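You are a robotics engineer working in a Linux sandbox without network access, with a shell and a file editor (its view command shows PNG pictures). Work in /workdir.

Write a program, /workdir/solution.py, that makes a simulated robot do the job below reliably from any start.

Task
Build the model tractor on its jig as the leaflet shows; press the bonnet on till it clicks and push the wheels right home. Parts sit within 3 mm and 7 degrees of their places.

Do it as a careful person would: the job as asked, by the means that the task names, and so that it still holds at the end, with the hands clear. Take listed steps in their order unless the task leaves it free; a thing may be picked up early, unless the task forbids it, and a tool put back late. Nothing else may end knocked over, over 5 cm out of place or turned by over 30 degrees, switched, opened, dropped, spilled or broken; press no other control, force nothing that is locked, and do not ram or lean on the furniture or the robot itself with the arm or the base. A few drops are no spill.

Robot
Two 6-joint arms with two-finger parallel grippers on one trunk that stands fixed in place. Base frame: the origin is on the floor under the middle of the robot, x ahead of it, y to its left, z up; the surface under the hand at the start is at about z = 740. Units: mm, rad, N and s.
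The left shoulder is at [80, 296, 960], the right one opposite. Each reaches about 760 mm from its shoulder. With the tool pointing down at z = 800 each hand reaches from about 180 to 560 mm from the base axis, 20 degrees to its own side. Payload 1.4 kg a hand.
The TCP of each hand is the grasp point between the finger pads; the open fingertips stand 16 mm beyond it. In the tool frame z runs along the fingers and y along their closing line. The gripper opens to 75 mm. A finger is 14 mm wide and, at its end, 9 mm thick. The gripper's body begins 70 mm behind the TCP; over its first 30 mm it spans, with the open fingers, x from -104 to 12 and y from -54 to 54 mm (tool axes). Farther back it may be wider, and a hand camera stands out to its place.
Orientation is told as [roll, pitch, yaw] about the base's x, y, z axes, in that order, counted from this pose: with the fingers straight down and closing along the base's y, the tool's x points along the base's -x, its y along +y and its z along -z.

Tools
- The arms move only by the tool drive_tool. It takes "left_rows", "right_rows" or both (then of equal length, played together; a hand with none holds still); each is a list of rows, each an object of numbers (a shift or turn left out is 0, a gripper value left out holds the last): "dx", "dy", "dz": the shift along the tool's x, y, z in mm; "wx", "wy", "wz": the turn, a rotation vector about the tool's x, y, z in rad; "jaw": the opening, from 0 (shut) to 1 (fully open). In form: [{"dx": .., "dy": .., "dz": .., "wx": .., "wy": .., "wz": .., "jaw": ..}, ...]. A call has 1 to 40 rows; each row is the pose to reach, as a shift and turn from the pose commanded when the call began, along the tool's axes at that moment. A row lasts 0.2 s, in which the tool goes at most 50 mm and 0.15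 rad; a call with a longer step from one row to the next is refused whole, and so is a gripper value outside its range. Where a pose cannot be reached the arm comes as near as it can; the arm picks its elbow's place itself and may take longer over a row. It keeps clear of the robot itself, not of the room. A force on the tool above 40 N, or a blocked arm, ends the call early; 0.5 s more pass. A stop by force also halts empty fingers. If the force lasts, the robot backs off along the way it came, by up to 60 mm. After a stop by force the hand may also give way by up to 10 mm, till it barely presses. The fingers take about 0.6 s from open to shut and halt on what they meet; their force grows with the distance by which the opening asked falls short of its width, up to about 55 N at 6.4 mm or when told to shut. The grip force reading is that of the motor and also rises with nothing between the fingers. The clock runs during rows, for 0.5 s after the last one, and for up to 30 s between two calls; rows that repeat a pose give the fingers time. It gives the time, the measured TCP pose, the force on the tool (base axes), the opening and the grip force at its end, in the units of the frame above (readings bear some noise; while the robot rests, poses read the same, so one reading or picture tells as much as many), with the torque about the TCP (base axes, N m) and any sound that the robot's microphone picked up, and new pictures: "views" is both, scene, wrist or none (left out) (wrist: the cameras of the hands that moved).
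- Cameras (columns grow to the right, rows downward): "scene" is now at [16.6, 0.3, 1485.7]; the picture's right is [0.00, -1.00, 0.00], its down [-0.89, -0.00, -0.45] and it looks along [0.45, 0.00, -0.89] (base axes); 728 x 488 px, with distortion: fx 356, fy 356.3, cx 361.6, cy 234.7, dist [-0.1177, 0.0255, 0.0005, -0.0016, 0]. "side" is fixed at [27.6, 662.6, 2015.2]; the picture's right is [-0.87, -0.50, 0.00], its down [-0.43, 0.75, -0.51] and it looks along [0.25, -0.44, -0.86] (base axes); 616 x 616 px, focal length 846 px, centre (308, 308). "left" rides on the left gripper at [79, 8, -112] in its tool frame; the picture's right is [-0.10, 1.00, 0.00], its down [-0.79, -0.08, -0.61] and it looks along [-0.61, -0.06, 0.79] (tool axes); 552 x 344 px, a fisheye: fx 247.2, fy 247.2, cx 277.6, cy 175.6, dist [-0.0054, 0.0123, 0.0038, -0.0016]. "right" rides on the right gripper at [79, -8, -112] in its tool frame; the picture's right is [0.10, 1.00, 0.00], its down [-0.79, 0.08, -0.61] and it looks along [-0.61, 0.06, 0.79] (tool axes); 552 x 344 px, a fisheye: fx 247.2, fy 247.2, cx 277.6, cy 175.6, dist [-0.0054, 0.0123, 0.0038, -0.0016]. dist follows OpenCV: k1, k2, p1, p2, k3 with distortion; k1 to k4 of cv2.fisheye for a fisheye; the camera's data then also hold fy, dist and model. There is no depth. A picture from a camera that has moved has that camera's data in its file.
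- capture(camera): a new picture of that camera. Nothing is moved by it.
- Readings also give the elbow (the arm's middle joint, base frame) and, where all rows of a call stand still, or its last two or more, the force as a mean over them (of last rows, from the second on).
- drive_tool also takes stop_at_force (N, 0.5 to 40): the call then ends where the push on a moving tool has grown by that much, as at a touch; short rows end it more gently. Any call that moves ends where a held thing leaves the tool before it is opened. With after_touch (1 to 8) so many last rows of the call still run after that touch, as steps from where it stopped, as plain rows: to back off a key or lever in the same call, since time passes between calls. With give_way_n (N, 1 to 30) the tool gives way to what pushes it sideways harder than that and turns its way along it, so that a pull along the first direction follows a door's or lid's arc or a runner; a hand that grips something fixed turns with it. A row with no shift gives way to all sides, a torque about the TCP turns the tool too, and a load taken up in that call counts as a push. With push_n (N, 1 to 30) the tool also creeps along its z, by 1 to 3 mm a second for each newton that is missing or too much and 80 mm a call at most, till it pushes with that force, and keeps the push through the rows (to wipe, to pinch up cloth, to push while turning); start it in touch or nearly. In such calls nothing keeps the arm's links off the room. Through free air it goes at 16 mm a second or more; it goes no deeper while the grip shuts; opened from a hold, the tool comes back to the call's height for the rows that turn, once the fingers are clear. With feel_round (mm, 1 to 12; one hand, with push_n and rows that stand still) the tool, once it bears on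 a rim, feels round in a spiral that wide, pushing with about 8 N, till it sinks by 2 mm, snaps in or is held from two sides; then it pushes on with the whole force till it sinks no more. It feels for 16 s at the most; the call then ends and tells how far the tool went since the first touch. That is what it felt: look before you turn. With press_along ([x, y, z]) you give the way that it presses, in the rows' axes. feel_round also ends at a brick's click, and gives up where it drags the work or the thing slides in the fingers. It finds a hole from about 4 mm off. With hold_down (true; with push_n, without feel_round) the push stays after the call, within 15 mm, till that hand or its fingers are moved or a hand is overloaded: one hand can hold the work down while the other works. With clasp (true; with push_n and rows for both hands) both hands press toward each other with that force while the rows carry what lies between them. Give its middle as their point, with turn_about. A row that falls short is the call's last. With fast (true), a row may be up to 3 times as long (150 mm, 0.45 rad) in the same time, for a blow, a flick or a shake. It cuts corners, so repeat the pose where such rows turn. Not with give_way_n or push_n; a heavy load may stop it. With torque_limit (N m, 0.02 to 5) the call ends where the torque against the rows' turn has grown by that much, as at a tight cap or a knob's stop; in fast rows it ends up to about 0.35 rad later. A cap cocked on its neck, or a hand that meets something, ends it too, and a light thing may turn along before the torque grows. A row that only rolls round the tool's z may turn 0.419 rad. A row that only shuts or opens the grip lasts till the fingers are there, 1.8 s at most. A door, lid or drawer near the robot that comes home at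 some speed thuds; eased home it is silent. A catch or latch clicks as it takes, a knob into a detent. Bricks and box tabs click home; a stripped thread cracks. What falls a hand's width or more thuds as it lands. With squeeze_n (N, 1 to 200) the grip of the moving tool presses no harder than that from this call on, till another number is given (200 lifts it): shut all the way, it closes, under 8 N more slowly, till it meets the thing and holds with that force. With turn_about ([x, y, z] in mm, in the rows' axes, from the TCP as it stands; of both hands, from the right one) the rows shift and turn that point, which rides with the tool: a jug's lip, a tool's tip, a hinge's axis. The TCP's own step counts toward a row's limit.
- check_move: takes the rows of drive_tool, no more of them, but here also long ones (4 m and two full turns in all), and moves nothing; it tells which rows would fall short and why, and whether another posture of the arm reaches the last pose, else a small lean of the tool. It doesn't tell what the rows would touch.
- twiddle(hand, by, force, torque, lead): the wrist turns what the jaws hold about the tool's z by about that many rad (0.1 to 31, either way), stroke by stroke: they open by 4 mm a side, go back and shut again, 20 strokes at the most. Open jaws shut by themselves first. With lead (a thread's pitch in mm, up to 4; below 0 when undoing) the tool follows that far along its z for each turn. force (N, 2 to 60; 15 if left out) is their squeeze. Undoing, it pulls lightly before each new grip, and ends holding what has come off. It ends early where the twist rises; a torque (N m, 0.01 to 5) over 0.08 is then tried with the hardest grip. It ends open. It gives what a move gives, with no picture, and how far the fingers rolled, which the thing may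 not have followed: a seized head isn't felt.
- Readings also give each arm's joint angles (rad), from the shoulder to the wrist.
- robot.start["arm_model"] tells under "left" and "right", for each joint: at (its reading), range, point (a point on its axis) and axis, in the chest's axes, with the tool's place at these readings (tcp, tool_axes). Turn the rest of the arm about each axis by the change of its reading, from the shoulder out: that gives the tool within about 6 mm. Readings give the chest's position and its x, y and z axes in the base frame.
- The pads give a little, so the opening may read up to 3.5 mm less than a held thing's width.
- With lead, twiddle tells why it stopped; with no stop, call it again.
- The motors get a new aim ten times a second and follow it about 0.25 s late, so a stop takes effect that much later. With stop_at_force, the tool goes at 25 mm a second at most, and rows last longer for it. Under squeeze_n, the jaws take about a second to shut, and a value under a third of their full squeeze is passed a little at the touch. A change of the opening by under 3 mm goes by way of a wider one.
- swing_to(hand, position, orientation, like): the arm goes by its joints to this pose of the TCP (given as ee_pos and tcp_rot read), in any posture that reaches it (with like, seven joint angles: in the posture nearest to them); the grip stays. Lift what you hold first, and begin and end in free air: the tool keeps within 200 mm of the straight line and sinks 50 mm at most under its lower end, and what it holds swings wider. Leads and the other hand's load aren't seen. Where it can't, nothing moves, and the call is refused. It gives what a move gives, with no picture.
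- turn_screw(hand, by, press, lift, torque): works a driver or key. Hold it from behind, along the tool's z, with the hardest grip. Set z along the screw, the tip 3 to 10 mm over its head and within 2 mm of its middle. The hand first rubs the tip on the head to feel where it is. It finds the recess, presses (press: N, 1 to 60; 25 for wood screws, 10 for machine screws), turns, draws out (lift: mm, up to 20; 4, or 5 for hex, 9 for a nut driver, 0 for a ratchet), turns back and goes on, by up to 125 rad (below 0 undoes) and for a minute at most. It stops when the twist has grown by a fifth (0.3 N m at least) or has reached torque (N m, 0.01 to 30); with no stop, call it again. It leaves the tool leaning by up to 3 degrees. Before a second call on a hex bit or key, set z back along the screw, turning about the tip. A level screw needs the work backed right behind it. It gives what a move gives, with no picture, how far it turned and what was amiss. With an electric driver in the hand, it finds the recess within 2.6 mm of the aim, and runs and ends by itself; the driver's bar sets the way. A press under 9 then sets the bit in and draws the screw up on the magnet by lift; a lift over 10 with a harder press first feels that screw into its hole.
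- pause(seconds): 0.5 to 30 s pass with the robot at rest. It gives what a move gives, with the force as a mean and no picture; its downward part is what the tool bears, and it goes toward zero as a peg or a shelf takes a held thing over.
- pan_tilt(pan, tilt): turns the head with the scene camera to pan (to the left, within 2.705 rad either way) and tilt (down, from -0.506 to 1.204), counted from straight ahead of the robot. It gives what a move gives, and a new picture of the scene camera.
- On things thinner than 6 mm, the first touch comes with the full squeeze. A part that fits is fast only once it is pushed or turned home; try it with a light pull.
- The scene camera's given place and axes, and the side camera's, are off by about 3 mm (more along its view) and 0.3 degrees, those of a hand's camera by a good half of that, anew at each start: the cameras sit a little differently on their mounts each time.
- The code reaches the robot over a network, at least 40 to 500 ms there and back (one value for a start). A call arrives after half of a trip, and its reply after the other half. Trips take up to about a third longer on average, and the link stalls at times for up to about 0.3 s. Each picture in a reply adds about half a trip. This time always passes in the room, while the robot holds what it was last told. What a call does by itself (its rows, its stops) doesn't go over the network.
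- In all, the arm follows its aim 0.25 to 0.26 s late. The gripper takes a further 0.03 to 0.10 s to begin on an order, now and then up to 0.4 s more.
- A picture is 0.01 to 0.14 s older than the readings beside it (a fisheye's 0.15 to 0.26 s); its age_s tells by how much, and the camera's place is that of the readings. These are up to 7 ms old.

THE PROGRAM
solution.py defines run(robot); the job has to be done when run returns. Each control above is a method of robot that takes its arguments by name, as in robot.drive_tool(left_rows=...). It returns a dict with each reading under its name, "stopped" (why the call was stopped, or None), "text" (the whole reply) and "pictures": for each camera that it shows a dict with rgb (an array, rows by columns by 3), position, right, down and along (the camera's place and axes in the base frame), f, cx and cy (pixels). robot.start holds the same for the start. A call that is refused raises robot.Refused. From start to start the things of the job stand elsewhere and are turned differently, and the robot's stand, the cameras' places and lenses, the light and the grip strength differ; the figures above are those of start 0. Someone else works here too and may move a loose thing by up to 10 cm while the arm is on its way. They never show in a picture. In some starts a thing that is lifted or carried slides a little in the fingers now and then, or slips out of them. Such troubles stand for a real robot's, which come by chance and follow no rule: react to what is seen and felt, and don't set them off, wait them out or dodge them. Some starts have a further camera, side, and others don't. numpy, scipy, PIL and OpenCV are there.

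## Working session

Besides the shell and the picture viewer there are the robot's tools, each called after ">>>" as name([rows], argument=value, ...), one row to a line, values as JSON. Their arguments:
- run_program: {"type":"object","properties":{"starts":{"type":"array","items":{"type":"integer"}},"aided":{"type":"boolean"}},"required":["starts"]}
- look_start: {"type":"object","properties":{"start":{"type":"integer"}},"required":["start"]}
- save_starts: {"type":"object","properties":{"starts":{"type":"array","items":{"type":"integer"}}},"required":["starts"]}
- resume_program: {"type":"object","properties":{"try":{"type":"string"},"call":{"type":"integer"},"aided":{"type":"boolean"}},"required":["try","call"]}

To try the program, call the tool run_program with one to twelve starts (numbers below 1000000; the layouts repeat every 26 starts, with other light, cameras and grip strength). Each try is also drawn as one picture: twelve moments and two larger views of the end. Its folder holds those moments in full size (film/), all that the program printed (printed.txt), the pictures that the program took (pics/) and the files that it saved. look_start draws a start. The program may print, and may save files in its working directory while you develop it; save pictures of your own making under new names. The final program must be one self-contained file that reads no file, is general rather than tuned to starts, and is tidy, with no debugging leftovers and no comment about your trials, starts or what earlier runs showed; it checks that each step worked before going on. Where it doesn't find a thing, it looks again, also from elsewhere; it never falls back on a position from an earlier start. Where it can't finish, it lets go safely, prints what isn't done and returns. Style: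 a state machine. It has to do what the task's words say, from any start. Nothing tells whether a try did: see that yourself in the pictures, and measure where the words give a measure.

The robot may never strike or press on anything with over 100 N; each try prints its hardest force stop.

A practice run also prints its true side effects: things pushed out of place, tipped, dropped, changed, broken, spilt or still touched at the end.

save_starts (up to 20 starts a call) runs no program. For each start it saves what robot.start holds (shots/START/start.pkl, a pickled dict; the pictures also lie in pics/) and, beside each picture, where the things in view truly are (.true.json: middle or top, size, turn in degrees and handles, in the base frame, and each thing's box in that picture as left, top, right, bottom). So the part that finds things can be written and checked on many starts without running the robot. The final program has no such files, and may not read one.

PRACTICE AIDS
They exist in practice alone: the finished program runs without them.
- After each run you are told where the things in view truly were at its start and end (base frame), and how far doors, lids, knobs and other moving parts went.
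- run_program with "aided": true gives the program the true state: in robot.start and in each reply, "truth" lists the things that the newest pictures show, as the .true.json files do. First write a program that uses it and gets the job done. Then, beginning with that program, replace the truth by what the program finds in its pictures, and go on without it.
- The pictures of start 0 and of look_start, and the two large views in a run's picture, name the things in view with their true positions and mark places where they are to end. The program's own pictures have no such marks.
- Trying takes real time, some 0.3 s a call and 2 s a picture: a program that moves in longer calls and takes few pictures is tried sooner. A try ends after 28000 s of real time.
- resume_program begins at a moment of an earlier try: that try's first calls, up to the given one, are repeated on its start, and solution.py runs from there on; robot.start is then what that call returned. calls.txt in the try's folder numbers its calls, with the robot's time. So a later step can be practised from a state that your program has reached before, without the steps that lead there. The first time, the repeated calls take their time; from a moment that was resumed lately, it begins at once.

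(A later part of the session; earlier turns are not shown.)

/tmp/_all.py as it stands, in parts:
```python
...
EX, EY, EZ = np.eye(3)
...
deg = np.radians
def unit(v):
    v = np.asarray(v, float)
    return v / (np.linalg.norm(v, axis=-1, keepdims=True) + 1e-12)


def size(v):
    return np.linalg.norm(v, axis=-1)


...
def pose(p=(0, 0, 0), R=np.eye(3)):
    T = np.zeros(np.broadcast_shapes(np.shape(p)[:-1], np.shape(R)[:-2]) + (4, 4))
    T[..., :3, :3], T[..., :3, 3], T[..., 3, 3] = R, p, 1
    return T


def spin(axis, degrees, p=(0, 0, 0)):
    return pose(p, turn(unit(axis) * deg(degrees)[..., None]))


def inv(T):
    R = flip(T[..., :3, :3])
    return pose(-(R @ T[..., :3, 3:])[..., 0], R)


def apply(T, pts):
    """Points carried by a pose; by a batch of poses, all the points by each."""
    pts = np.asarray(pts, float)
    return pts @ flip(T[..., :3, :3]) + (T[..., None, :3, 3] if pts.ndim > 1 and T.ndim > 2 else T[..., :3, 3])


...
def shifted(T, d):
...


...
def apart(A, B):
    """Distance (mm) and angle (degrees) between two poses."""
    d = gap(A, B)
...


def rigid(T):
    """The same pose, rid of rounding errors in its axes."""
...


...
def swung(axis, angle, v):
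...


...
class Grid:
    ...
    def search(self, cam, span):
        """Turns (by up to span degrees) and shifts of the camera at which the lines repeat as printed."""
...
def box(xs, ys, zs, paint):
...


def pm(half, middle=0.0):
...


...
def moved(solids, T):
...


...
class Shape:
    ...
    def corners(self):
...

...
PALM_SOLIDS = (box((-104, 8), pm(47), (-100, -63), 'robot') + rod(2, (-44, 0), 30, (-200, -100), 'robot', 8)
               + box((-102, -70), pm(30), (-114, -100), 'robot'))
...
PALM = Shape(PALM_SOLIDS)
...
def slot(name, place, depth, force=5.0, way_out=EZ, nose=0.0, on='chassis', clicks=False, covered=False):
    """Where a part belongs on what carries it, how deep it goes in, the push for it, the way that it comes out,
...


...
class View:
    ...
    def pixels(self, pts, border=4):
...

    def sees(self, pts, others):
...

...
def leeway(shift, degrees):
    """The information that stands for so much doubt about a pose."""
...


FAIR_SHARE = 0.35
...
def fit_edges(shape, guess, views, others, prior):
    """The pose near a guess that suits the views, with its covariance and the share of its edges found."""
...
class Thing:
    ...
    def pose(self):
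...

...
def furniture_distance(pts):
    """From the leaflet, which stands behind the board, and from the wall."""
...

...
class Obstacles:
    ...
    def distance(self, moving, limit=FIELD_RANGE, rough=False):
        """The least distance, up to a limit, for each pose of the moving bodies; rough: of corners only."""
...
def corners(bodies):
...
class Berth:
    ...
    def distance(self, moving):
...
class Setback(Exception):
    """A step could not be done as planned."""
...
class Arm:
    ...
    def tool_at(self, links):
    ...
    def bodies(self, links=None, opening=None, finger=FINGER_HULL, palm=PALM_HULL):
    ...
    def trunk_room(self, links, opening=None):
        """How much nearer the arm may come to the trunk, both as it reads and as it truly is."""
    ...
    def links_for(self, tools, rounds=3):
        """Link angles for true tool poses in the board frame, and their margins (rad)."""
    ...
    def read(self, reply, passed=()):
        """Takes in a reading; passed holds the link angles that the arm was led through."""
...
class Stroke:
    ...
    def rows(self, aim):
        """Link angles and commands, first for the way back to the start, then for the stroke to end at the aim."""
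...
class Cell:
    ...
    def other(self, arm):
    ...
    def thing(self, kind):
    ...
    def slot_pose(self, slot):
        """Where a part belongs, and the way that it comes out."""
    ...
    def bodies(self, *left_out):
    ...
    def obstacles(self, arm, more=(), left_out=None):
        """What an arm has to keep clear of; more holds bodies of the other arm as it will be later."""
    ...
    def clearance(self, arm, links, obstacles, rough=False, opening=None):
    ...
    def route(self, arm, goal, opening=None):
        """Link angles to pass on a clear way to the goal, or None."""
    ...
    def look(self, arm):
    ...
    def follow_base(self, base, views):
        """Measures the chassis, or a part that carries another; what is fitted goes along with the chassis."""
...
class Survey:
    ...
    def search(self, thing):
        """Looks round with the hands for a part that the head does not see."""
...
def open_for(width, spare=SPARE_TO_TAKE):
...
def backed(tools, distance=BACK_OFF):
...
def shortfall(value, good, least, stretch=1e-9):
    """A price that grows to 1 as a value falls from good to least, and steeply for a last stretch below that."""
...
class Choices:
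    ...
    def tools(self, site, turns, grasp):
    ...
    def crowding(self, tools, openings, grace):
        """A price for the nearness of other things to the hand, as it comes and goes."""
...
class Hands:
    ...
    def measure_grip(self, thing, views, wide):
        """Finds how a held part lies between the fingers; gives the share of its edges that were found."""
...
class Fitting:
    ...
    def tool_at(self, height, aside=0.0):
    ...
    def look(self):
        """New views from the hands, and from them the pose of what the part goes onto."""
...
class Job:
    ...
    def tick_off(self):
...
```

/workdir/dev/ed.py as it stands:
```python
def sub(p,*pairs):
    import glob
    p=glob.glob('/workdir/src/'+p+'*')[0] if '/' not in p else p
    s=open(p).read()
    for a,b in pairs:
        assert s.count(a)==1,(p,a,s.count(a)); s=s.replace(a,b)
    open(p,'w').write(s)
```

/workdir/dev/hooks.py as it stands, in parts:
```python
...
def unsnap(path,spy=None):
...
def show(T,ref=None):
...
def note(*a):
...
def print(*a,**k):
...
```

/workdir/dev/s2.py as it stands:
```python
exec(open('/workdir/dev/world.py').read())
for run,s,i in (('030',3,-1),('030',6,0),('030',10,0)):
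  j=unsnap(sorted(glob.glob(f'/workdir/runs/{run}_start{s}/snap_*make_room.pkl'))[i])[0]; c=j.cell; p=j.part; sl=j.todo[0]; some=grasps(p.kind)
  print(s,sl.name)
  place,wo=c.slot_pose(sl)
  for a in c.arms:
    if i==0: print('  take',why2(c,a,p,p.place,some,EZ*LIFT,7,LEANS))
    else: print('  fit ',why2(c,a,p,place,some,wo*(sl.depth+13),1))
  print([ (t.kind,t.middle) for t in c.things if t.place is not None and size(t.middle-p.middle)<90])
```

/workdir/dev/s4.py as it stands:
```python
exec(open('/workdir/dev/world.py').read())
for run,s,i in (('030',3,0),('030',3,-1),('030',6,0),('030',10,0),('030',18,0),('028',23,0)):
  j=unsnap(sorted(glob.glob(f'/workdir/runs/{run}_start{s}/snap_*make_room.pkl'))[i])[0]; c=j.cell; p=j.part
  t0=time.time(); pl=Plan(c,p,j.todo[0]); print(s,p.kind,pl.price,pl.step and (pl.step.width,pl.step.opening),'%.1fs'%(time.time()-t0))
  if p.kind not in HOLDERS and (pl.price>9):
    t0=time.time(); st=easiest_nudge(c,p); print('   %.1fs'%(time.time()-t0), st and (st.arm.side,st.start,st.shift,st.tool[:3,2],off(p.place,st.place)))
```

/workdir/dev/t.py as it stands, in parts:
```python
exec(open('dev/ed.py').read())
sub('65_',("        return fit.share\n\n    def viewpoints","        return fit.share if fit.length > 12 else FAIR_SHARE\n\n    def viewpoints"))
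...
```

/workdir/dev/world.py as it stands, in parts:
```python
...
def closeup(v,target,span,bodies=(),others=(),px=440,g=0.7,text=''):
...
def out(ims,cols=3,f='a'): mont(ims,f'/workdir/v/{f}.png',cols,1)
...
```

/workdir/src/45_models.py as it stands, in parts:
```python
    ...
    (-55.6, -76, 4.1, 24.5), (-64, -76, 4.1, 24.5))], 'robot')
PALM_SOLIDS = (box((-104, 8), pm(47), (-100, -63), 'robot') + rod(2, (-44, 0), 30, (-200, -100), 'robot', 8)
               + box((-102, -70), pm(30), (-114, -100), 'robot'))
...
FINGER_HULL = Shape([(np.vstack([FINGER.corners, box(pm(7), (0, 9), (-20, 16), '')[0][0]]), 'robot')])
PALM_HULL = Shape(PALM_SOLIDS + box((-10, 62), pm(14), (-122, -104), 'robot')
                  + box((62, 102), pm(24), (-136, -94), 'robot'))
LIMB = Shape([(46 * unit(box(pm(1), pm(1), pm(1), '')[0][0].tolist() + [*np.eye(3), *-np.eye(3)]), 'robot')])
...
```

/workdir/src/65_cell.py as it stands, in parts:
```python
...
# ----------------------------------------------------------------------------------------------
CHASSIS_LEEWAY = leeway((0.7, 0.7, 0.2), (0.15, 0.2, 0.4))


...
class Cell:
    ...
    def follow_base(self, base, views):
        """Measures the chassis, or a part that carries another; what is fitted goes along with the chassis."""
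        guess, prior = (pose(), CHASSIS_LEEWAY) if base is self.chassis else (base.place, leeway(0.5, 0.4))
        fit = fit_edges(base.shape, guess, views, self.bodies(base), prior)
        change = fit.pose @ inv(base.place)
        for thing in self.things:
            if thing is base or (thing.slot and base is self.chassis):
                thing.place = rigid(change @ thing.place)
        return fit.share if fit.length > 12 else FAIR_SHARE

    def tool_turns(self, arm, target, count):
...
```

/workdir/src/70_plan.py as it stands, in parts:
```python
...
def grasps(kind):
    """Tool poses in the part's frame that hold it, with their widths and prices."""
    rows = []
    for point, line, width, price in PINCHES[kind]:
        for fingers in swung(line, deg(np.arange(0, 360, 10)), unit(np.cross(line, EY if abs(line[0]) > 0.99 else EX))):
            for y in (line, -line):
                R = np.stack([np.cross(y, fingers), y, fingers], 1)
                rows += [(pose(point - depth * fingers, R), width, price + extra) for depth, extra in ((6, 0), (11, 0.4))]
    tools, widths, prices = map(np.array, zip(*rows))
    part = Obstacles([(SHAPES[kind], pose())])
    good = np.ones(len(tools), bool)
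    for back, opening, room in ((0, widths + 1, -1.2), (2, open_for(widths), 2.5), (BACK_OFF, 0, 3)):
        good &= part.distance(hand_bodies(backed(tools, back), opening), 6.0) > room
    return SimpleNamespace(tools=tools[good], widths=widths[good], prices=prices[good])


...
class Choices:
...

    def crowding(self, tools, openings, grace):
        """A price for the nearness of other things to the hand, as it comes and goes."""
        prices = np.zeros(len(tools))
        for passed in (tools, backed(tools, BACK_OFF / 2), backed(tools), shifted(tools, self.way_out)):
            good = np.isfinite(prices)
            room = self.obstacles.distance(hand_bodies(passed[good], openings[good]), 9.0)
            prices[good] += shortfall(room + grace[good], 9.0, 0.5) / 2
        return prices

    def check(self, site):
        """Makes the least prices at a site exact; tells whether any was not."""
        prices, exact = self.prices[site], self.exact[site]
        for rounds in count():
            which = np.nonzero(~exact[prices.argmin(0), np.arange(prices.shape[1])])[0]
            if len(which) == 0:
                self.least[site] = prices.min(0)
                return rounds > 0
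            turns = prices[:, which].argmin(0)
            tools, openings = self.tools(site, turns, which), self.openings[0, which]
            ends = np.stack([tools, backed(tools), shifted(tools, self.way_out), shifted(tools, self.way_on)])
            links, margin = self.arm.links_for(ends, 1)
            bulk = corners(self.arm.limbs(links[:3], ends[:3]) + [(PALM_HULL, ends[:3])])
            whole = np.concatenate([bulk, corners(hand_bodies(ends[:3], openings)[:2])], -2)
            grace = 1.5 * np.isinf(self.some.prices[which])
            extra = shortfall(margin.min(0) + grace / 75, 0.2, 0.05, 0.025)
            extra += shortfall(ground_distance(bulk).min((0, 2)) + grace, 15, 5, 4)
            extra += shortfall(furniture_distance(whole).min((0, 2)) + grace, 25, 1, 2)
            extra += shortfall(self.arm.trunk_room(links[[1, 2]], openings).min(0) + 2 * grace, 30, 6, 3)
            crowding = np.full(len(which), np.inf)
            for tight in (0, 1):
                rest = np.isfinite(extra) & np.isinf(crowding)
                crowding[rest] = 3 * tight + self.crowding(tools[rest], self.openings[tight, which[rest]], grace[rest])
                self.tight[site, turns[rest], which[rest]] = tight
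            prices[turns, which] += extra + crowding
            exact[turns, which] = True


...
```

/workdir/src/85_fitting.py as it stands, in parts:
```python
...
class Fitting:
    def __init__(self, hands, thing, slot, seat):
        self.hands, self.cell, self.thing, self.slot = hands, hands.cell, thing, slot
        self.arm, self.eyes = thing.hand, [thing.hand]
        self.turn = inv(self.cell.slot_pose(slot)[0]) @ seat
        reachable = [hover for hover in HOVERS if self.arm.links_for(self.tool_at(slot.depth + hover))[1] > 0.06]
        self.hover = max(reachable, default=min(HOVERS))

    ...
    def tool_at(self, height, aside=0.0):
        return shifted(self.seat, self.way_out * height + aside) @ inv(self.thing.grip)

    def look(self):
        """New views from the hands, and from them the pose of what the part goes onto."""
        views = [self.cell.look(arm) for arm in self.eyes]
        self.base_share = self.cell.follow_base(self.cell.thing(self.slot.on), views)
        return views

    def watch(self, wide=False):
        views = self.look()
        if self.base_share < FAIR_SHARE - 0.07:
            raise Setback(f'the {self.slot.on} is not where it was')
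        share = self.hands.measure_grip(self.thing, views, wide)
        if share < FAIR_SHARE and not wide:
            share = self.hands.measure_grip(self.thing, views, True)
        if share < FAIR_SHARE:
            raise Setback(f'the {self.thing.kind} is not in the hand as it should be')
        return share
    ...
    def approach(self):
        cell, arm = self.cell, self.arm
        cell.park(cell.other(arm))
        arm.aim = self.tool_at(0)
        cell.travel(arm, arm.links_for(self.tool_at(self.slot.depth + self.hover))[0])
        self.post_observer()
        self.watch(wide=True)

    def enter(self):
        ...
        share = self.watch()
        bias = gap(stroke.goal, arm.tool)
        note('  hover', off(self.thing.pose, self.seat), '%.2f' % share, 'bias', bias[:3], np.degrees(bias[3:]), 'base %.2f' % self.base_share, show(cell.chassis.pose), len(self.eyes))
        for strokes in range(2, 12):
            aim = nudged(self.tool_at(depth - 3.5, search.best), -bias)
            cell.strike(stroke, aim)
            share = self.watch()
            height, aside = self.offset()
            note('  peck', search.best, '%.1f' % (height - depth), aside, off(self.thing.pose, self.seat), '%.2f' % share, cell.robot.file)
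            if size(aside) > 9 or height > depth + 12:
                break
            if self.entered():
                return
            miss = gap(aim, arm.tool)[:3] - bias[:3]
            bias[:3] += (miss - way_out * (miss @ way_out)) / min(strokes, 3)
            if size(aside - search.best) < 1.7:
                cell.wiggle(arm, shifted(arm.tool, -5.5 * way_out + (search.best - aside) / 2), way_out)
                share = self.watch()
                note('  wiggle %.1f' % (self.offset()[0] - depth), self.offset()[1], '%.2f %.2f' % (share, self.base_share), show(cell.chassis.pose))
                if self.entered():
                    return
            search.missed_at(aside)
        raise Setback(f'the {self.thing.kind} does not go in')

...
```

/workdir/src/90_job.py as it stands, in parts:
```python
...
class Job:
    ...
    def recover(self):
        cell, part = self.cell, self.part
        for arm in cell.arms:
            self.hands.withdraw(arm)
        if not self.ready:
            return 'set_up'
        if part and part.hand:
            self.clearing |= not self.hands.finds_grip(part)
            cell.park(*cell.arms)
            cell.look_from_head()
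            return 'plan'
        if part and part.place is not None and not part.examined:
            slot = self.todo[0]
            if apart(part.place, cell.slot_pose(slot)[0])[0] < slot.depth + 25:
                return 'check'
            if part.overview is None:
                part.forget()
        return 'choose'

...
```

View /workdir/v/a.png

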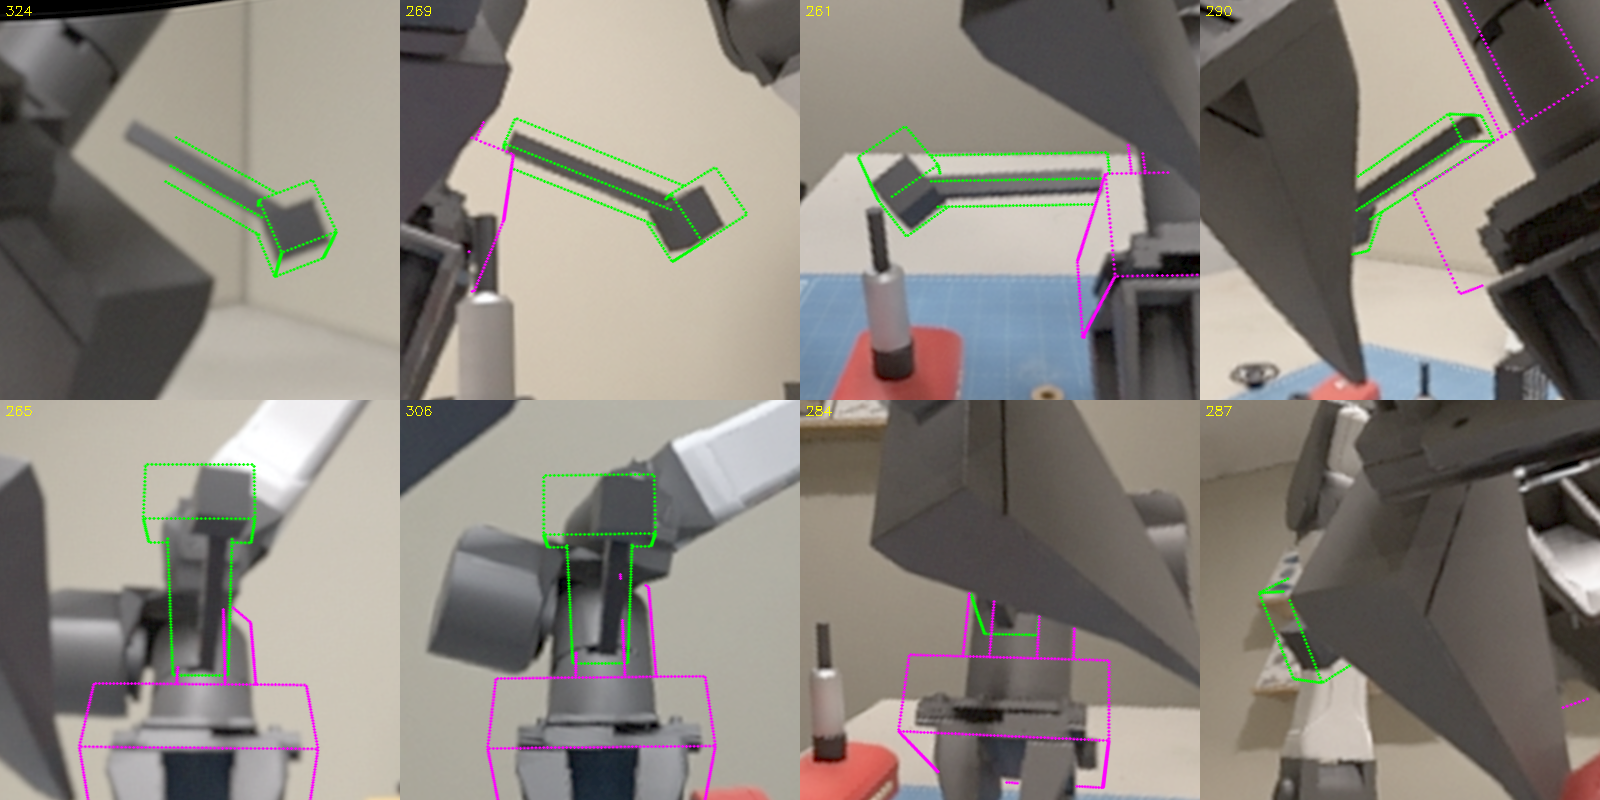

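```bash
cd /workdir; cat > dev/s6.py <<'E'
exec(open('/workdir/dev/world.py').read())
cands=[]
for s in (1,3,6):
  for f in sorted(glob.glob(f'/workdir/runs/030_start{s}/snap_*tick_off.pkl'))[1::2]:
    c=unsnap(f)[0].cell
    for v in c.views:
      if v.rgb.shape[1]!=552 or v.trust<1: continue
      for i,(sh,T) in enumerate(v.robot):
        if sh is PALM:
          p=apply(T,(-45,0,-80)); d=p-v.eye; op=size(v.robot[i-1][1][:3,3]-v.robot[i-2][1][:3,3])
          pts=apply(T,np.array([(x,y,-75) for x in (8,-104) for y in (-50,50)]))
          if 150<size(d)<400 and v.pixels(pts)[1].all() and v.sees(pts,[]).mean()>0.4: cands.append((abs(unit(d)@T[:3,1])+size(d)/500,op,v,T,p,i))
cands.sort(key=lambda x:x[0]); ims=[]
for lo,hi in ((0,8),(8,16),(16,40),(55,80)):
  seen=[]
  for sc,op,v,T,p,i in cands:
    if not lo<=op<hi or any(size(v.eye-e)<15 for e in seen): continue
    seen.append(v.eye); ims.append(closeup(v,p,190,[(PALM,T),v.robot[i-1],v.robot[i-2]],[],px=400,g=0.55,text='%.0f'%op))
    if len(seen)==2: break
out(ims,4)
E
OMP_NUM_THREADS=1 timeout 500 python3 dev/s6.py
```

```text
(no output)
```

View /workdir/v/a.png

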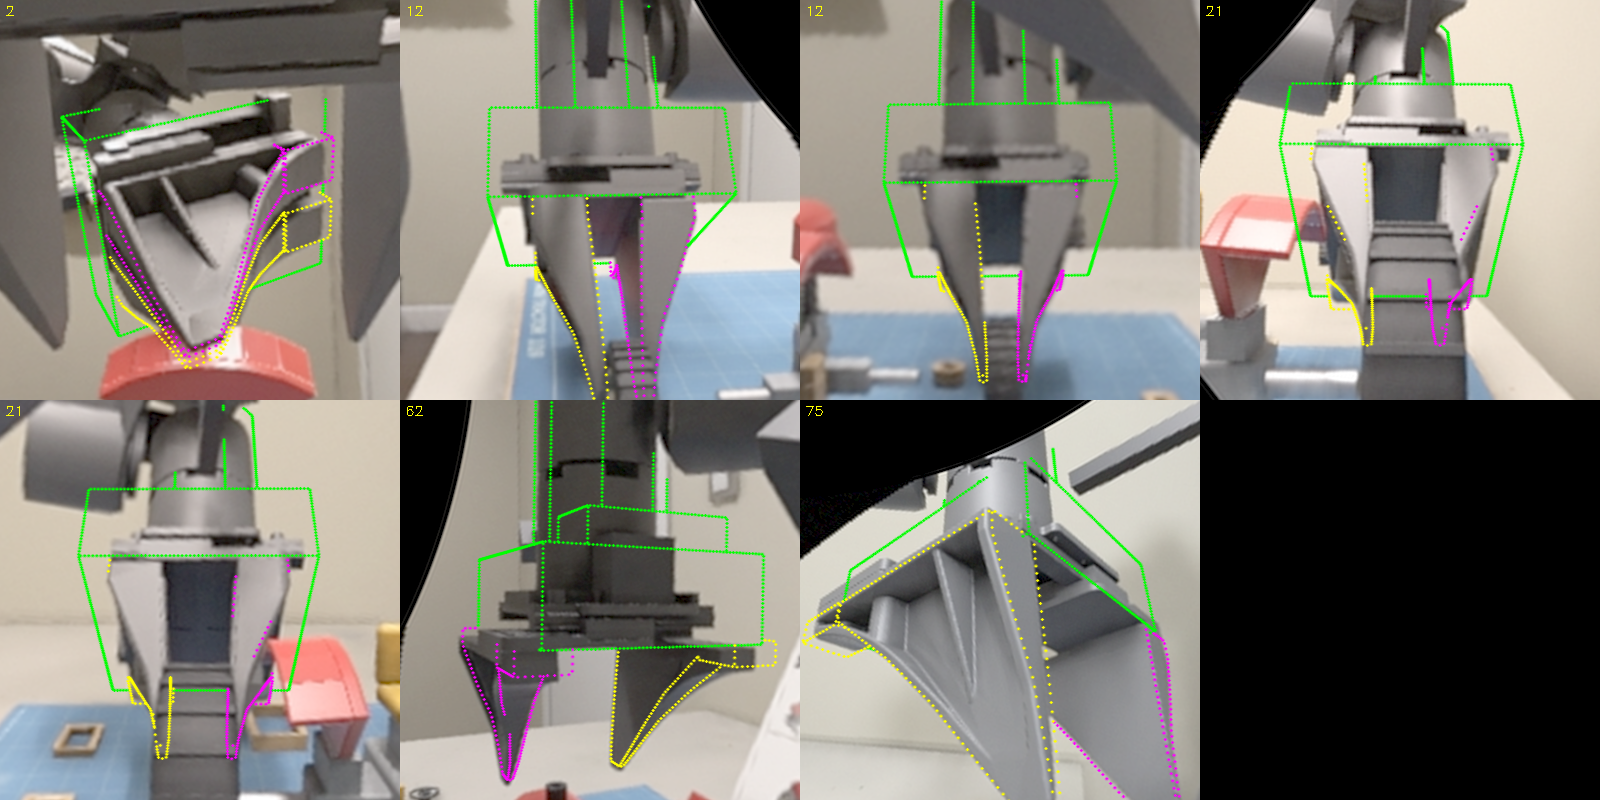

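```bash
cd /workdir; python3 - <<'E'
exec(open('dev/ed.py').read())
sub('45_',("box((-104, 8), pm(47), (-100, -63), 'robot')","box((-104, 8), pm(42), (-100, -63), 'robot')"),
("""PALM_HULL = Shape(PALM_SOLIDS + box((-10, 62), pm(14), (-122, -104), 'robot')
                  + box((62, 102), pm(24), (-136, -94), 'robot'))""","""PALM_HULL = Shape(PALM_SOLIDS + box((-10, 80), pm(13), (-127, -115), 'robot')
                  + moved(box(pm(12), pm(21), (-23, 1), 'robot'), spin(EY, -37.7, (79, 0, -112))))"""))
sub('70_',("    def crowding(self, tools, openings, grace):","    def crowding(self, tools, openings, grace, stretch):"),
("shortfall(room + grace[good], 9.0, 0.5) / 2\n        return","shortfall(room + grace[good], 9.0, 0.5, stretch) / 2\n        return"),
("""            for tight in (0, 1):
                rest = np.isfinite(extra) & np.isinf(crowding)
                crowding[rest] = 3 * tight + self.crowding(tools[rest], self.openings[tight, which[rest]], grace[rest])
""","""            for tight, stretch in enumerate((0.1, 2.3)):
                rest = np.isfinite(extra) & np.isinf(crowding)
                crowding[rest] = 2.5 * tight + self.crowding(tools[rest], self.openings[tight, which[rest]], grace[rest], stretch)
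"""))
E
OMP_NUM_THREADS=1 timeout 550 python3 dev/s4.py
```

```text
3 mudguard 5.345077167148509 (np.float64(63.8), np.float64(75.0)) 1.8s
3 front wheel 8.424633026123047 (np.float64(47.0), np.float64(61.0)) 1.8s
6 seat inf None 0.2s
   2.1s ('left', array([259.6, 268.3,   0.6]), array([ -4. , -27.2,   0. ]), array([ 0.7,  0. , -0.7]), '[0.6 13.8 0.0|-0.0 -0.0 -15.3]')
10 mudguard 6.267017541407853 (np.float64(3.0), np.float64(17.0)) 0.8s
18 mudguard inf None 0.1s
   0.1s None
23 mudguard inf None 0.1s
   5.9s ('left', array([200.7, 162.5,   0.8]), array([  8.1, -37.6,   0. ]), array([ 0.3, -0.8, -0.5]), '[5.8 19.5 0.0|0.0 -0.0 20.2]')
```

```bash
cd /workdir; sed -i "s/(('030',3,-1),('030',6,0),('030',10,0))/(('030',3,-1),('030',6,0),('028',23,0))/" dev/s2.py; OMP_NUM_THREADS=1 timeout 500 python3 dev/s2.py; OMP_NUM_THREADS=1 timeout 500 python3 dev/s3.py 2>&1 | head -3
```

```text
3 front wheel, left
  fit  l: 0/762 w12 z[ 0.  -0.9 -0.4] obst:-0.9 | 0/1048 w47 z[ 0.2 -1.  -0.3] obst:-4.6
  fit  r: 0/700 w12 z[ 0.   0.3 -0.9] obst:-2.9 | 0/1072 w47 z[ 0.2 -0.5 -0.9] reach:-3.9
[('front wheel', array([ 135.1, -229.9,   23.9]))]
6 seat
  take l: 0/36 w27 z[ 0.9  0.1 -0.5] bulk:-3.0 | 0/36 w27 z[ 0.8 -0.  -0.6] reach:-3.6
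  take r: 
[('seat', array([261.3, 246.3,   8.4]))]
23 mudguard, left
  take l: 0/147 w18 z[ 0.3 -0.9 -0.4] tip:-0.8 bulk:-3.8 furn:-3.3
  take r: 0/18 w64 z[ 0.5  0.5 -0.7] furn:-7.0
[('mudguard', array([199.4, 121.4,   2. ]))]
6 seat [261.3 246.3   8.4] [246.1 230.7 -10.1] [276.3 261.6  26.9]
   26.6 left z [ 0.8  0.  -0.6] off 9 reach:5.6
   26.6 left z [ 0.8 -0.1 -0.6] off 14 reach:5.6 bulk:4.1
```

```bash
cd /workdir; python3 - <<'E'
exec(open('dev/ed.py').read())
sub('70_',("""        for fingers in swung(line, deg(np.arange(0, 360, 10)), unit(np.cross(line, EY if abs(line[0]) > 0.99 else EX))):
            for y in (line, -line):
                R = np.stack([np.cross(y, fingers), y, fingers], 1)
                rows += [(pose(point - depth * fingers, R), width, price + extra) for depth, extra in ((6, 0), (11, 0.4))]
""","""        for angle, y in product(range(0, 360, 5), (line, -line)):
            fingers = swung(line, deg(angle), unit(np.cross(line, EY if abs(line[0]) > 0.99 else EX)))
            depth, extra = (11, 0.4) if angle % 10 else (6, 0)
            rows.append((pose(point - depth * fingers, np.stack([np.cross(y, fingers), y, fingers], 1)), width, price + extra))
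"""))
E
OMP_NUM_THREADS=1 timeout 550 python3 dev/s4.py
cat > dev/s1.py <<'E'
exec(open('/workdir/dev/world.py').read())
job=unsnap(f'/workdir/runs/030_start19/snap_0410_rec*.pkl')[0]; c=job.cell; p=job.part; ims=[]
for v in c.views[-4:]:
    print(v.trust); ims.append(closeup(v,(10,-40,60),190,[p.body,c.chassis.body],c.bodies(),px=420,g=0.7))
out(ims,4); print(show(c.chassis.pose))
E
OMP_NUM_THREADS=1 timeout 500 python3 dev/s1.py
```

```text
3 mudguard 5.070335737288778 (np.float64(63.8), np.float64(75.0)) 1.7s
3 front wheel 8.470771789550781 (np.float64(47.0), np.float64(61.0)) 1.7s
6 seat 7.23499492014246 (np.float64(26.6), np.float64(40.6)) 0.7s
10 mudguard 6.793201872014159 (np.float64(3.0), np.float64(17.0)) 0.8s
18 mudguard inf None 0.1s
   0.1s None
23 mudguard inf None 0.1s
   6.8s ('left', array([189.9,  85.9,  -0. ]), array([-5.1, 42.6,  0. ]), array([ 0.7,  0.4, -0.6]), '[-0.5 -31.7 0.0|-0.0 -0.0 30.9]')
1.0
1.0
1.0
1.0
(0.7 -0.4 0.0|-0.0 0.0 0.2)
```

View /workdir/v/a.png

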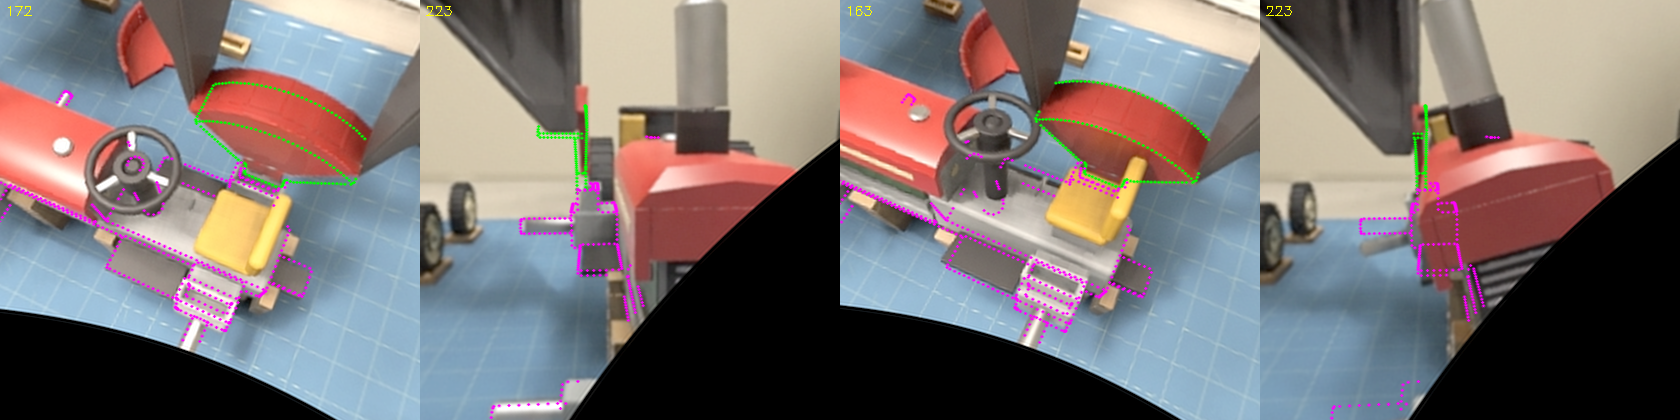

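```bash
cd /workdir; for f in runs/028_start*/log.txt runs/030_start*/log.txt; do echo "${f:5:12} $(awk '/^\[[0-9]+\] /{on=($2=="enter"||$2=="push_home")&&$3~/mudg/; if($2=="enter"&&on)printf " || "} on&&/peck/{sub(/.*peck \[[^]]*\] /,""); printf "p%s ", $1} on&&/wiggle/{printf "w%s(%s) ",$2,$(NF-5)} on&&/pressed/{printf "P "}' $f)"; done; cat src/50_sight* | sed -n 60,147p
```

```text
028_start0/l  || p-3.1 P  || p-2.1 P 
028_start1/l  || p-4.3 P  ||  || p-1.4 p-4.1 P 
028_start19/  || p-2.8 P  || p-2.6 P 
028_start23/  || p-2.5 P 
028_start3/l  || p-3.9 P  || p-2.4 P P P 
028_start6/l  || p-3.1 P  || p-0.5 p-0.7 p-3.3 P 
030_start1/l  || p-2.0 w-8.4(0.62) P  || p-4.2 P 
030_start10/  ||  || p-1.7 p-3.2 P 
030_start18/  || p-5.5 P 
030_start19/  ||  || p-3.2 P 
030_start3/l  || p-3.0 P  || p-3.7 P P P 
030_start6/l  || p-2.8 P  || p-0.8 p-1.5 w-9.5(0.66) P 
        self.balance, self.trust, self.eye = balance, trust, cam[:3, 3]

    def pixels(self, pts, border=4):
        return in_frame(self.lens, apply(inv(self.cam), pts), border)

    def sees(self, pts, others):
        d = pts - self.eye
        return self.pixels(pts)[1] & (reach_along([*self.robot, *others], self.eye, unit(d)) > size(d) - 1)

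    def colours(self, uv):
        """Balanced colours at a grid of pixels."""
        found = cv2.remap(self.rgb, uv.astype(np.float32), None, cv2.INTER_CUBIC, borderMode=cv2.BORDER_REPLICATE)
        return found * self.balance

    def steps(self, uv, normals, span, sides):
        """Places (px along each normal) and odds of the likeliest steps in colour between the paints of two sides."""
        ts = np.arange(-span - 1.5, span + 1.51, 0.5)
        at, along = uv[:, None] + normals[:, None] * ts[:, None], (normals[:, ::-1] * [0.8, -0.8])[:, None]
        profile = sum(self.colours(at + k * along) for k in (-1, 0, 1)) / 3
        tone = 14 * np.sqrt(profile + 25)
        slope = size(tone[:, 2:] - tone[:, :-2])
        before, here, after = slope[:, 1:-3], slope[:, 2:-2], slope[:, 3:-1]
        places = ts[3:-3] + 0.25 * (before - after) / np.minimum(before - 2 * here + after, -1e-6)
        odds = np.clip((here - 3.5) / 24, 0, 1) * (here > before) * (here >= after)
        for paints, facing, colours in zip(sides, sides[::-1], (profile[:, :-6], profile[:, 6:])):
            for paint in set(paints) | set(facing) - {''}:
                if paint:
                    mine, beside = paints == paint, (paints == '') & (facing == paint)
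                    odds[mine] *= 0.15 + 0.85 * likeness(colours[mine], paint)
                    odds[beside] *= 1 - 0.75 * likeness(colours[beside], paint)
        best = np.argsort(-odds, 1)[:, :4]
        return np.take_along_axis(places, best, 1), np.take_along_axis(odds, best, 1)

    def trace(self, shape, T, others, doubt):
        """For the edges that show: slopes (px) for a nudge of the pose, steps found within doubt (mm), and weights."""
        edges, eye = shape.edges, apply(inv(T), self.eye)
        d = edges.p - eye
        a, b = (edges.n1 * unit(d)).sum(1), (edges.n2 * unit(d)).sum(1)
        some = np.nonzero((a * b < 0) | (edges.sharp & (np.maximum(a, b) < -0.12)))[0]
        some = some[self.sees(apply(T, edges.p[some]), others)]
        some = some[shape.hits(eye, unit(d[some]))[0] > size(d[some]) - 0.8]
        if len(some) < 4:
            return np.zeros((0, 6)), np.zeros((0, 4)), np.zeros((0, 4)), np.zeros(0)
        pts = apply(T, edges.p[some])
        uv = self.pixels(pts)[0]
        slopes = np.stack([self.pixels(pts + 0.01 * e)[0] - uv for e in np.eye(3)], -1) * 100
        along = np.einsum('nij,nj->ni', slopes, edges.t[some] @ T[:3, :3].T)
        normals = unit(along)[:, ::-1] * [1, -1]
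        J = np.einsum('ni,nij->nj', normals, slopes)
        aside = (1.5 * J / (J * J).sum(1, keepdims=True)) @ T[:3, :3]
        sides = [shape.paints_met(eye, d[some] + k * aside) for k in (-1, 1)]
        span = np.clip(np.ceil(doubt * np.median(size(J))), 3, 16)
        weights = np.minimum(size(along) * shape.spacing / 2, 1) * np.where(sides[0] == sides[1], 0.5, 1)
        weights *= np.where((np.array(shape.paints)[edges.solid[some]] == 'steel') & edges.sharp[some], 0.3, 1)
        return np.hstack([J, np.cross(pts - T[:3, 3], J)]), *self.steps(uv, normals, span, sides), weights


def leeway(shift, degrees):
    """The information that stands for so much doubt about a pose."""
    return np.diag(np.r_[np.broadcast_to(shift, 3), deg(np.broadcast_to(degrees, 3))] ** -2.0)


FAIR_SHARE = 0.35
SCATTER = np.random.default_rng(0).normal(size=(24, 6)) * (np.arange(24) > 0)[:, None]


def fit_edges(shape, guess, views, others, prior):
    """The pose near a guess that suits the views, with its covariance and the share of its edges found."""
    spread = np.linalg.cholesky(np.linalg.inv(prior))
    T, nudges = guess, SCATTER @ spread.T
    wide = 2.5 * (size(spread[:3]).max() + shape.radius * size(spread[3:]).max() / 2)
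    for doubt, widths in ((wide, (2.5, 2.0, 1.5, 1.2, 1.0, 1.0)), (0, (1.2, 1.0, 0.8, 0.8))):
        traces = [view.trace(shape, T, others, doubt) for view in views]
        J, places, odds, lengths = map(np.concatenate, zip(*traces))
        weights = np.concatenate([trace[3] * view.trust / (1 + trace[3].sum() / 60) for view, trace in zip(views, traces)])
        squares = (J[:, :, None] * J[:, None]).reshape(-1, 36)
        for width in widths:
            misses = places - (nudges @ J.T)[..., None]
            near = odds * np.exp(-0.5 * np.minimum((misses / width) ** 2, 50))
            total, off = near.sum(-1), gap(T, guess) - nudges
            share = weights / (total + 0.15) / width ** 2
            H = prior + ((share * total) @ squares).reshape(-1, 6, 6)
            pull = (share * (near * misses).sum(-1)) @ J + off @ prior
            nudges = nudges + 1.3 * np.linalg.solve(H, pull[..., None])[..., 0]
        best = np.argmax(np.log(total + 0.15) @ weights - ((off @ prior) * off).sum(1) / 2)
        T, nudges = nudged(T, nudges[best]), np.zeros((1, 6))
    return SimpleNamespace(pose=T, doubt=np.linalg.inv(H[0]), length=lengths.sum(),
                           share=(total[0] / (total[0] + 0.15)) @ lengths / (lengths.sum() + 1e-9))
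```

```bash
cd /workdir; python3 - <<'E'
exec(open('dev/ed.py').read())
sub('65_',("""CHASSIS_LEEWAY = leeway((0.7, 0.7, 0.2), (0.15, 0.2, 0.4))
""","""CHASSIS_LEEWAY, ROLLED_LEEWAY = leeway((0.7, 0.7, 0.2), (0.15, 0.2, 0.4)), leeway((1.5, 0.7, 0.6), (0.3, 1.8, 0.5))


def rolled(degrees):
    \"\"\"The chassis as it leans over an edge of its jig.\"\"\"
    edge = pose((14 * np.sign(degrees), 0, 38))
    return edge @ spin(EY, degrees) @ inv(edge)
"""),
("""        fit = fit_edges(base.shape, guess, views, self.bodies(base), prior)
""","""        fit = fit_edges(base.shape, guess, views, self.bodies(base), prior)
        if base is self.chassis and fit.share < 0.55 and fit.length > 12:
            leaning = max((fit_edges(base.shape, rolled(degrees), views, self.bodies(base), ROLLED_LEEWAY)
                           for degrees in (-15, -9, -4, 4, 9, 15)), key=lambda fit: fit.share)
            note('  leaning %.2f %.2f' % (fit.share, leaning.share), show(leaning.pose))
            fit = leaning if leaning.share > max(fit.share + 0.12, FAIR_SHARE) else fit
"""))
sub('85_',
("""        self.turn = inv(self.cell.slot_pose(slot)[0]) @ seat
""","""        self.turn, self.goal = inv(self.cell.slot_pose(slot)[0]) @ seat, seat
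"""),
("""        return shifted(self.seat, self.way_out * height + aside) @ inv(self.thing.grip)
""","""        return shifted(self.goal, self.way_out * height + aside) @ inv(self.thing.grip)

    @property
    def given_way(self):
        \"\"\"Whether the chassis leans under the push; it will right itself, so the goal stays.\"\"\"
        return apart(self.seat, self.goal)[1] > 2.5
"""),
("""        \"\"\"New views from the hands, and from them the pose of what the part goes onto.\"\"\"
        views = [self.cell.look(arm) for arm in self.eyes]
        self.base_share = self.cell.follow_base(self.cell.thing(self.slot.on), views)
        return views

    def watch(self, wide=False):
        views = self.look()
        if self.base_share < FAIR_SHARE - 0.07:
            raise Setback(f'the {self.slot.on} is not where it was')
        share = self.hands.measure_grip(self.thing, views, wide)
        if share < FAIR_SHARE and not wide:
""","""        \"\"\"New views from the hands, and from them the pose of what the part goes onto.\"\"\"
        views = [self.cell.look(arm) for arm in self.eyes]
        self.base_share = self.cell.follow_base(self.cell.thing(self.slot.on), views)
        return views

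    def watch(self, arriving=False):
        views = self.look()
        if self.base_share < FAIR_SHARE - 0.07:
            raise Setback(f'the {self.slot.on} is not where it was')
        if arriving or not self.given_way:
            self.goal = self.seat
        share = self.hands.measure_grip(self.thing, views, arriving)
        if share < FAIR_SHARE and not arriving:
"""),
("self.watch(wide=True)","self.watch(arriving=True)"),
("if size(aside - search.best) < 1.7:","if size(aside - search.best) < 1.7 and not self.given_way:"),
("'%.2f' % share, cell.robot.file)\n            if size(aside) > 9","'%.2f %.2f' % (share, self.base_share), cell.robot.file)\n            if size(aside) > 9"),
)
E
cat > dev/s1.py <<'E'
exec(open('/workdir/dev/world.py').read())
job=unsnap(f'/workdir/runs/030_start19/snap_0410_rec*.pkl')[0]; c=job.cell; p=job.part; ims=[]
t0=time.time(); print(c.follow_base(c.chassis,c.views[-2:]),show(c.chassis.pose),time.time()-t0)
print(c.follow_base(c.chassis,c.views[-4:-2]),show(c.chassis.pose))
E
OMP_NUM_THREADS=1 timeout 500 python3 dev/s1.py; grep -h "hover" runs/030*/log.txt | sed 's/.*base //' | awk '{printf "%.1f\n",$1}' | sort | uniq -c; grep -h -B6 "no clear way" runs/030*/log.txt | grep "^\[\|clear" | cut -c1-90 | head -30
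```

```text
0.5883335912916756 (-9.6 -0.2 4.7|-0.1 14.1 0.2) 0.4404294490814209
0.581455465553331 (-0.1 -0.1 0.0|0.0 -0.1 -0.2)
      1 0.4
      4 0.5
     26 0.6
     27 0.7
      2 0.8
[98] insert engine
!! insert: the left hand has no clear way
[483] insert mudguard, left
!! insert: the right hand has no clear way
[354] hand_over mudguard, right
!! hand_over: the left hand has no clear way
[357] recover mudguard, right
[361] hand_over mudguard, right
!! hand_over: the left hand has no clear way
[364] recover mudguard, right
[368] hand_over mudguard, right
!! hand_over: the left hand has no clear way
[480] hand_over mudguard, left
!! hand_over: the right hand has no clear way
```

```bash
cd /workdir; python3 - <<'E'
exec(open('dev/ed.py').read())
sub('65_',("""        change = fit.pose @ inv(base.place)
        for thing in self.things:
            if thing is base or (thing.slot and base is self.chassis):
                thing.place = rigid(change @ thing.place)
        return fit.share if fit.length > 12 else FAIR_SHARE
""","""        self.place_base(base, fit.pose)
        return fit.share if fit.length > 12 else FAIR_SHARE

    def place_base(self, base, place):
        change = place @ inv(base.place)
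        for thing in self.things:
            if thing is base or (thing.slot and base is self.chassis):
                thing.place = rigid(change @ thing.place)
"""))
sub('90_',("""        if not self.ready:
            return 'set_up'
""","""        if not self.ready:
            return 'set_up'
        cell.place_base(cell.chassis, pose())
"""))
E
grep -n "no clear way" runs/030*/log.txt | cut -c1-100
cat > dev/s1.py <<'E'
exec(open('/workdir/dev/world.py').read())
for s,f in ((6,'0354_hand'),(6,'0361_hand'),(6,'0480_hand'),(int(sys.argv[1]),'0098_ins'),(int(sys.argv[2]),'0483_ins')):
    j=unsnap(f'/workdir/runs/030_start{s}/snap_{f}*.pkl')[0]; c=j.cell; st=j.step; p=j.part
    def tell(a,goal,op=None):
        ob=c.obstacles(a); ends=np.array([a.links,goal]); mv=a.bodies(ends,op); pts=corners(mv)
        print(s,f,a.side,'clear',c.clearance(a,ends,ob,False,op),'things',ob[0].distance(mv),'berth',ob[1].distance(mv),'furn',furniture_distance(pts).min(-1),'trunk',a.trunk_room(ends,op),[c.route(a,goal,op) is not None for _ in range(3)],np.round(goal,2))
    if st.kind=='hand_over':
        g=st.arm; t=c.other(g); t.q=t.home.copy(); goal=g.links_for(st.tool)[0]; tell(g,goal); g.q=goal
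        tell(t,t.links_for(backed(p.pose@st.grasp))[0],open_for(st.width))
    else:
        a=p.hand; o=c.other(a); o.q=o.home.copy(); F=Fitting(j.hands,p,j.todo[0],st.place); tell(a,a.links_for(F.tool_at(F.slot.depth+F.hover))[0])
E
OMP_NUM_THREADS=1 timeout 500 python3 dev/s1.py $(grep -l "insert: the left hand has no clear" runs/030*/log.txt | sed 's/.*start//; s/.log.txt//') 3
```

```text
runs/030_start19/log.txt:47:!! insert: the left hand has no clear way
runs/030_start3/log.txt:237:!! insert: the right hand has no clear way
runs/030_start6/log.txt:190:!! hand_over: the left hand has no clear way
runs/030_start6/log.txt:197:!! hand_over: the left hand has no clear way
runs/030_start6/log.txt:204:!! hand_over: the left hand has no clear way
runs/030_start6/log.txt:260:!! hand_over: the right hand has no clear way
6 0354_hand right clear [17.4 22. ] things [17.4 22. ] berth [inf inf] furn [283.9 290.7] trunk [ 62.1 153.7] [True, True, True] [0.6 0.5 1.5 0.7 0.6 0.9]
6 0354_hand left clear [22.   7.3] things [22.  19.4] berth [inf 7.3] furn [486.7 463.1] trunk [145.2 147.4] [True, True, True] [ 1.1 -0.1  1.9  1.1  2.2 -1.4]
6 0361_hand right clear [22. 22.] things [22. 22.] berth [inf inf] furn [118.9 279.1] trunk [147.7 149.3] [True, True, True] [0.4 0.6 1.4 1.2 0.9 0.7]
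6 0361_hand left clear [22.   7.1] things [22.  18.9] berth [inf 7.1] furn [486.7 426.1] trunk [145.2 115.5] [False, False, False] [ 1.1  0.1  1.9  0.7  1.8 -1.3]
6 0480_hand left clear [11.6 22. ] things [11.6 22. ] berth [inf inf] furn [104.4 344.2] trunk [247.9 139.6] [True, True, True] [0.4 0.3 1.6 1.2 0.8 1.7]
6 0480_hand right clear [22.   8.4] things [22.  21.7] berth [inf 8.4] furn [133.9 129. ] trunk [145.1  33.7] [False, False, False] [ 1.  -0.4  2.8 -0.5  2.1  1.4]
19 0098_ins left clear [22.   5.5] things [22.  12.5] berth [inf inf] furn [281.6 224.2] trunk [ 30.9 213.5] [False, False, False] [ 0.7  0.9  1.   1.1  1.4 -0.8]
3 0483_ins left clear [-3.1 12.3] things [-3.1 18.4] berth [inf inf] furn [213.4 259.2] trunk [132.8  84.6] [True, True, True] [1.  0.8 1.1 1.1 1.9 0.9]
```

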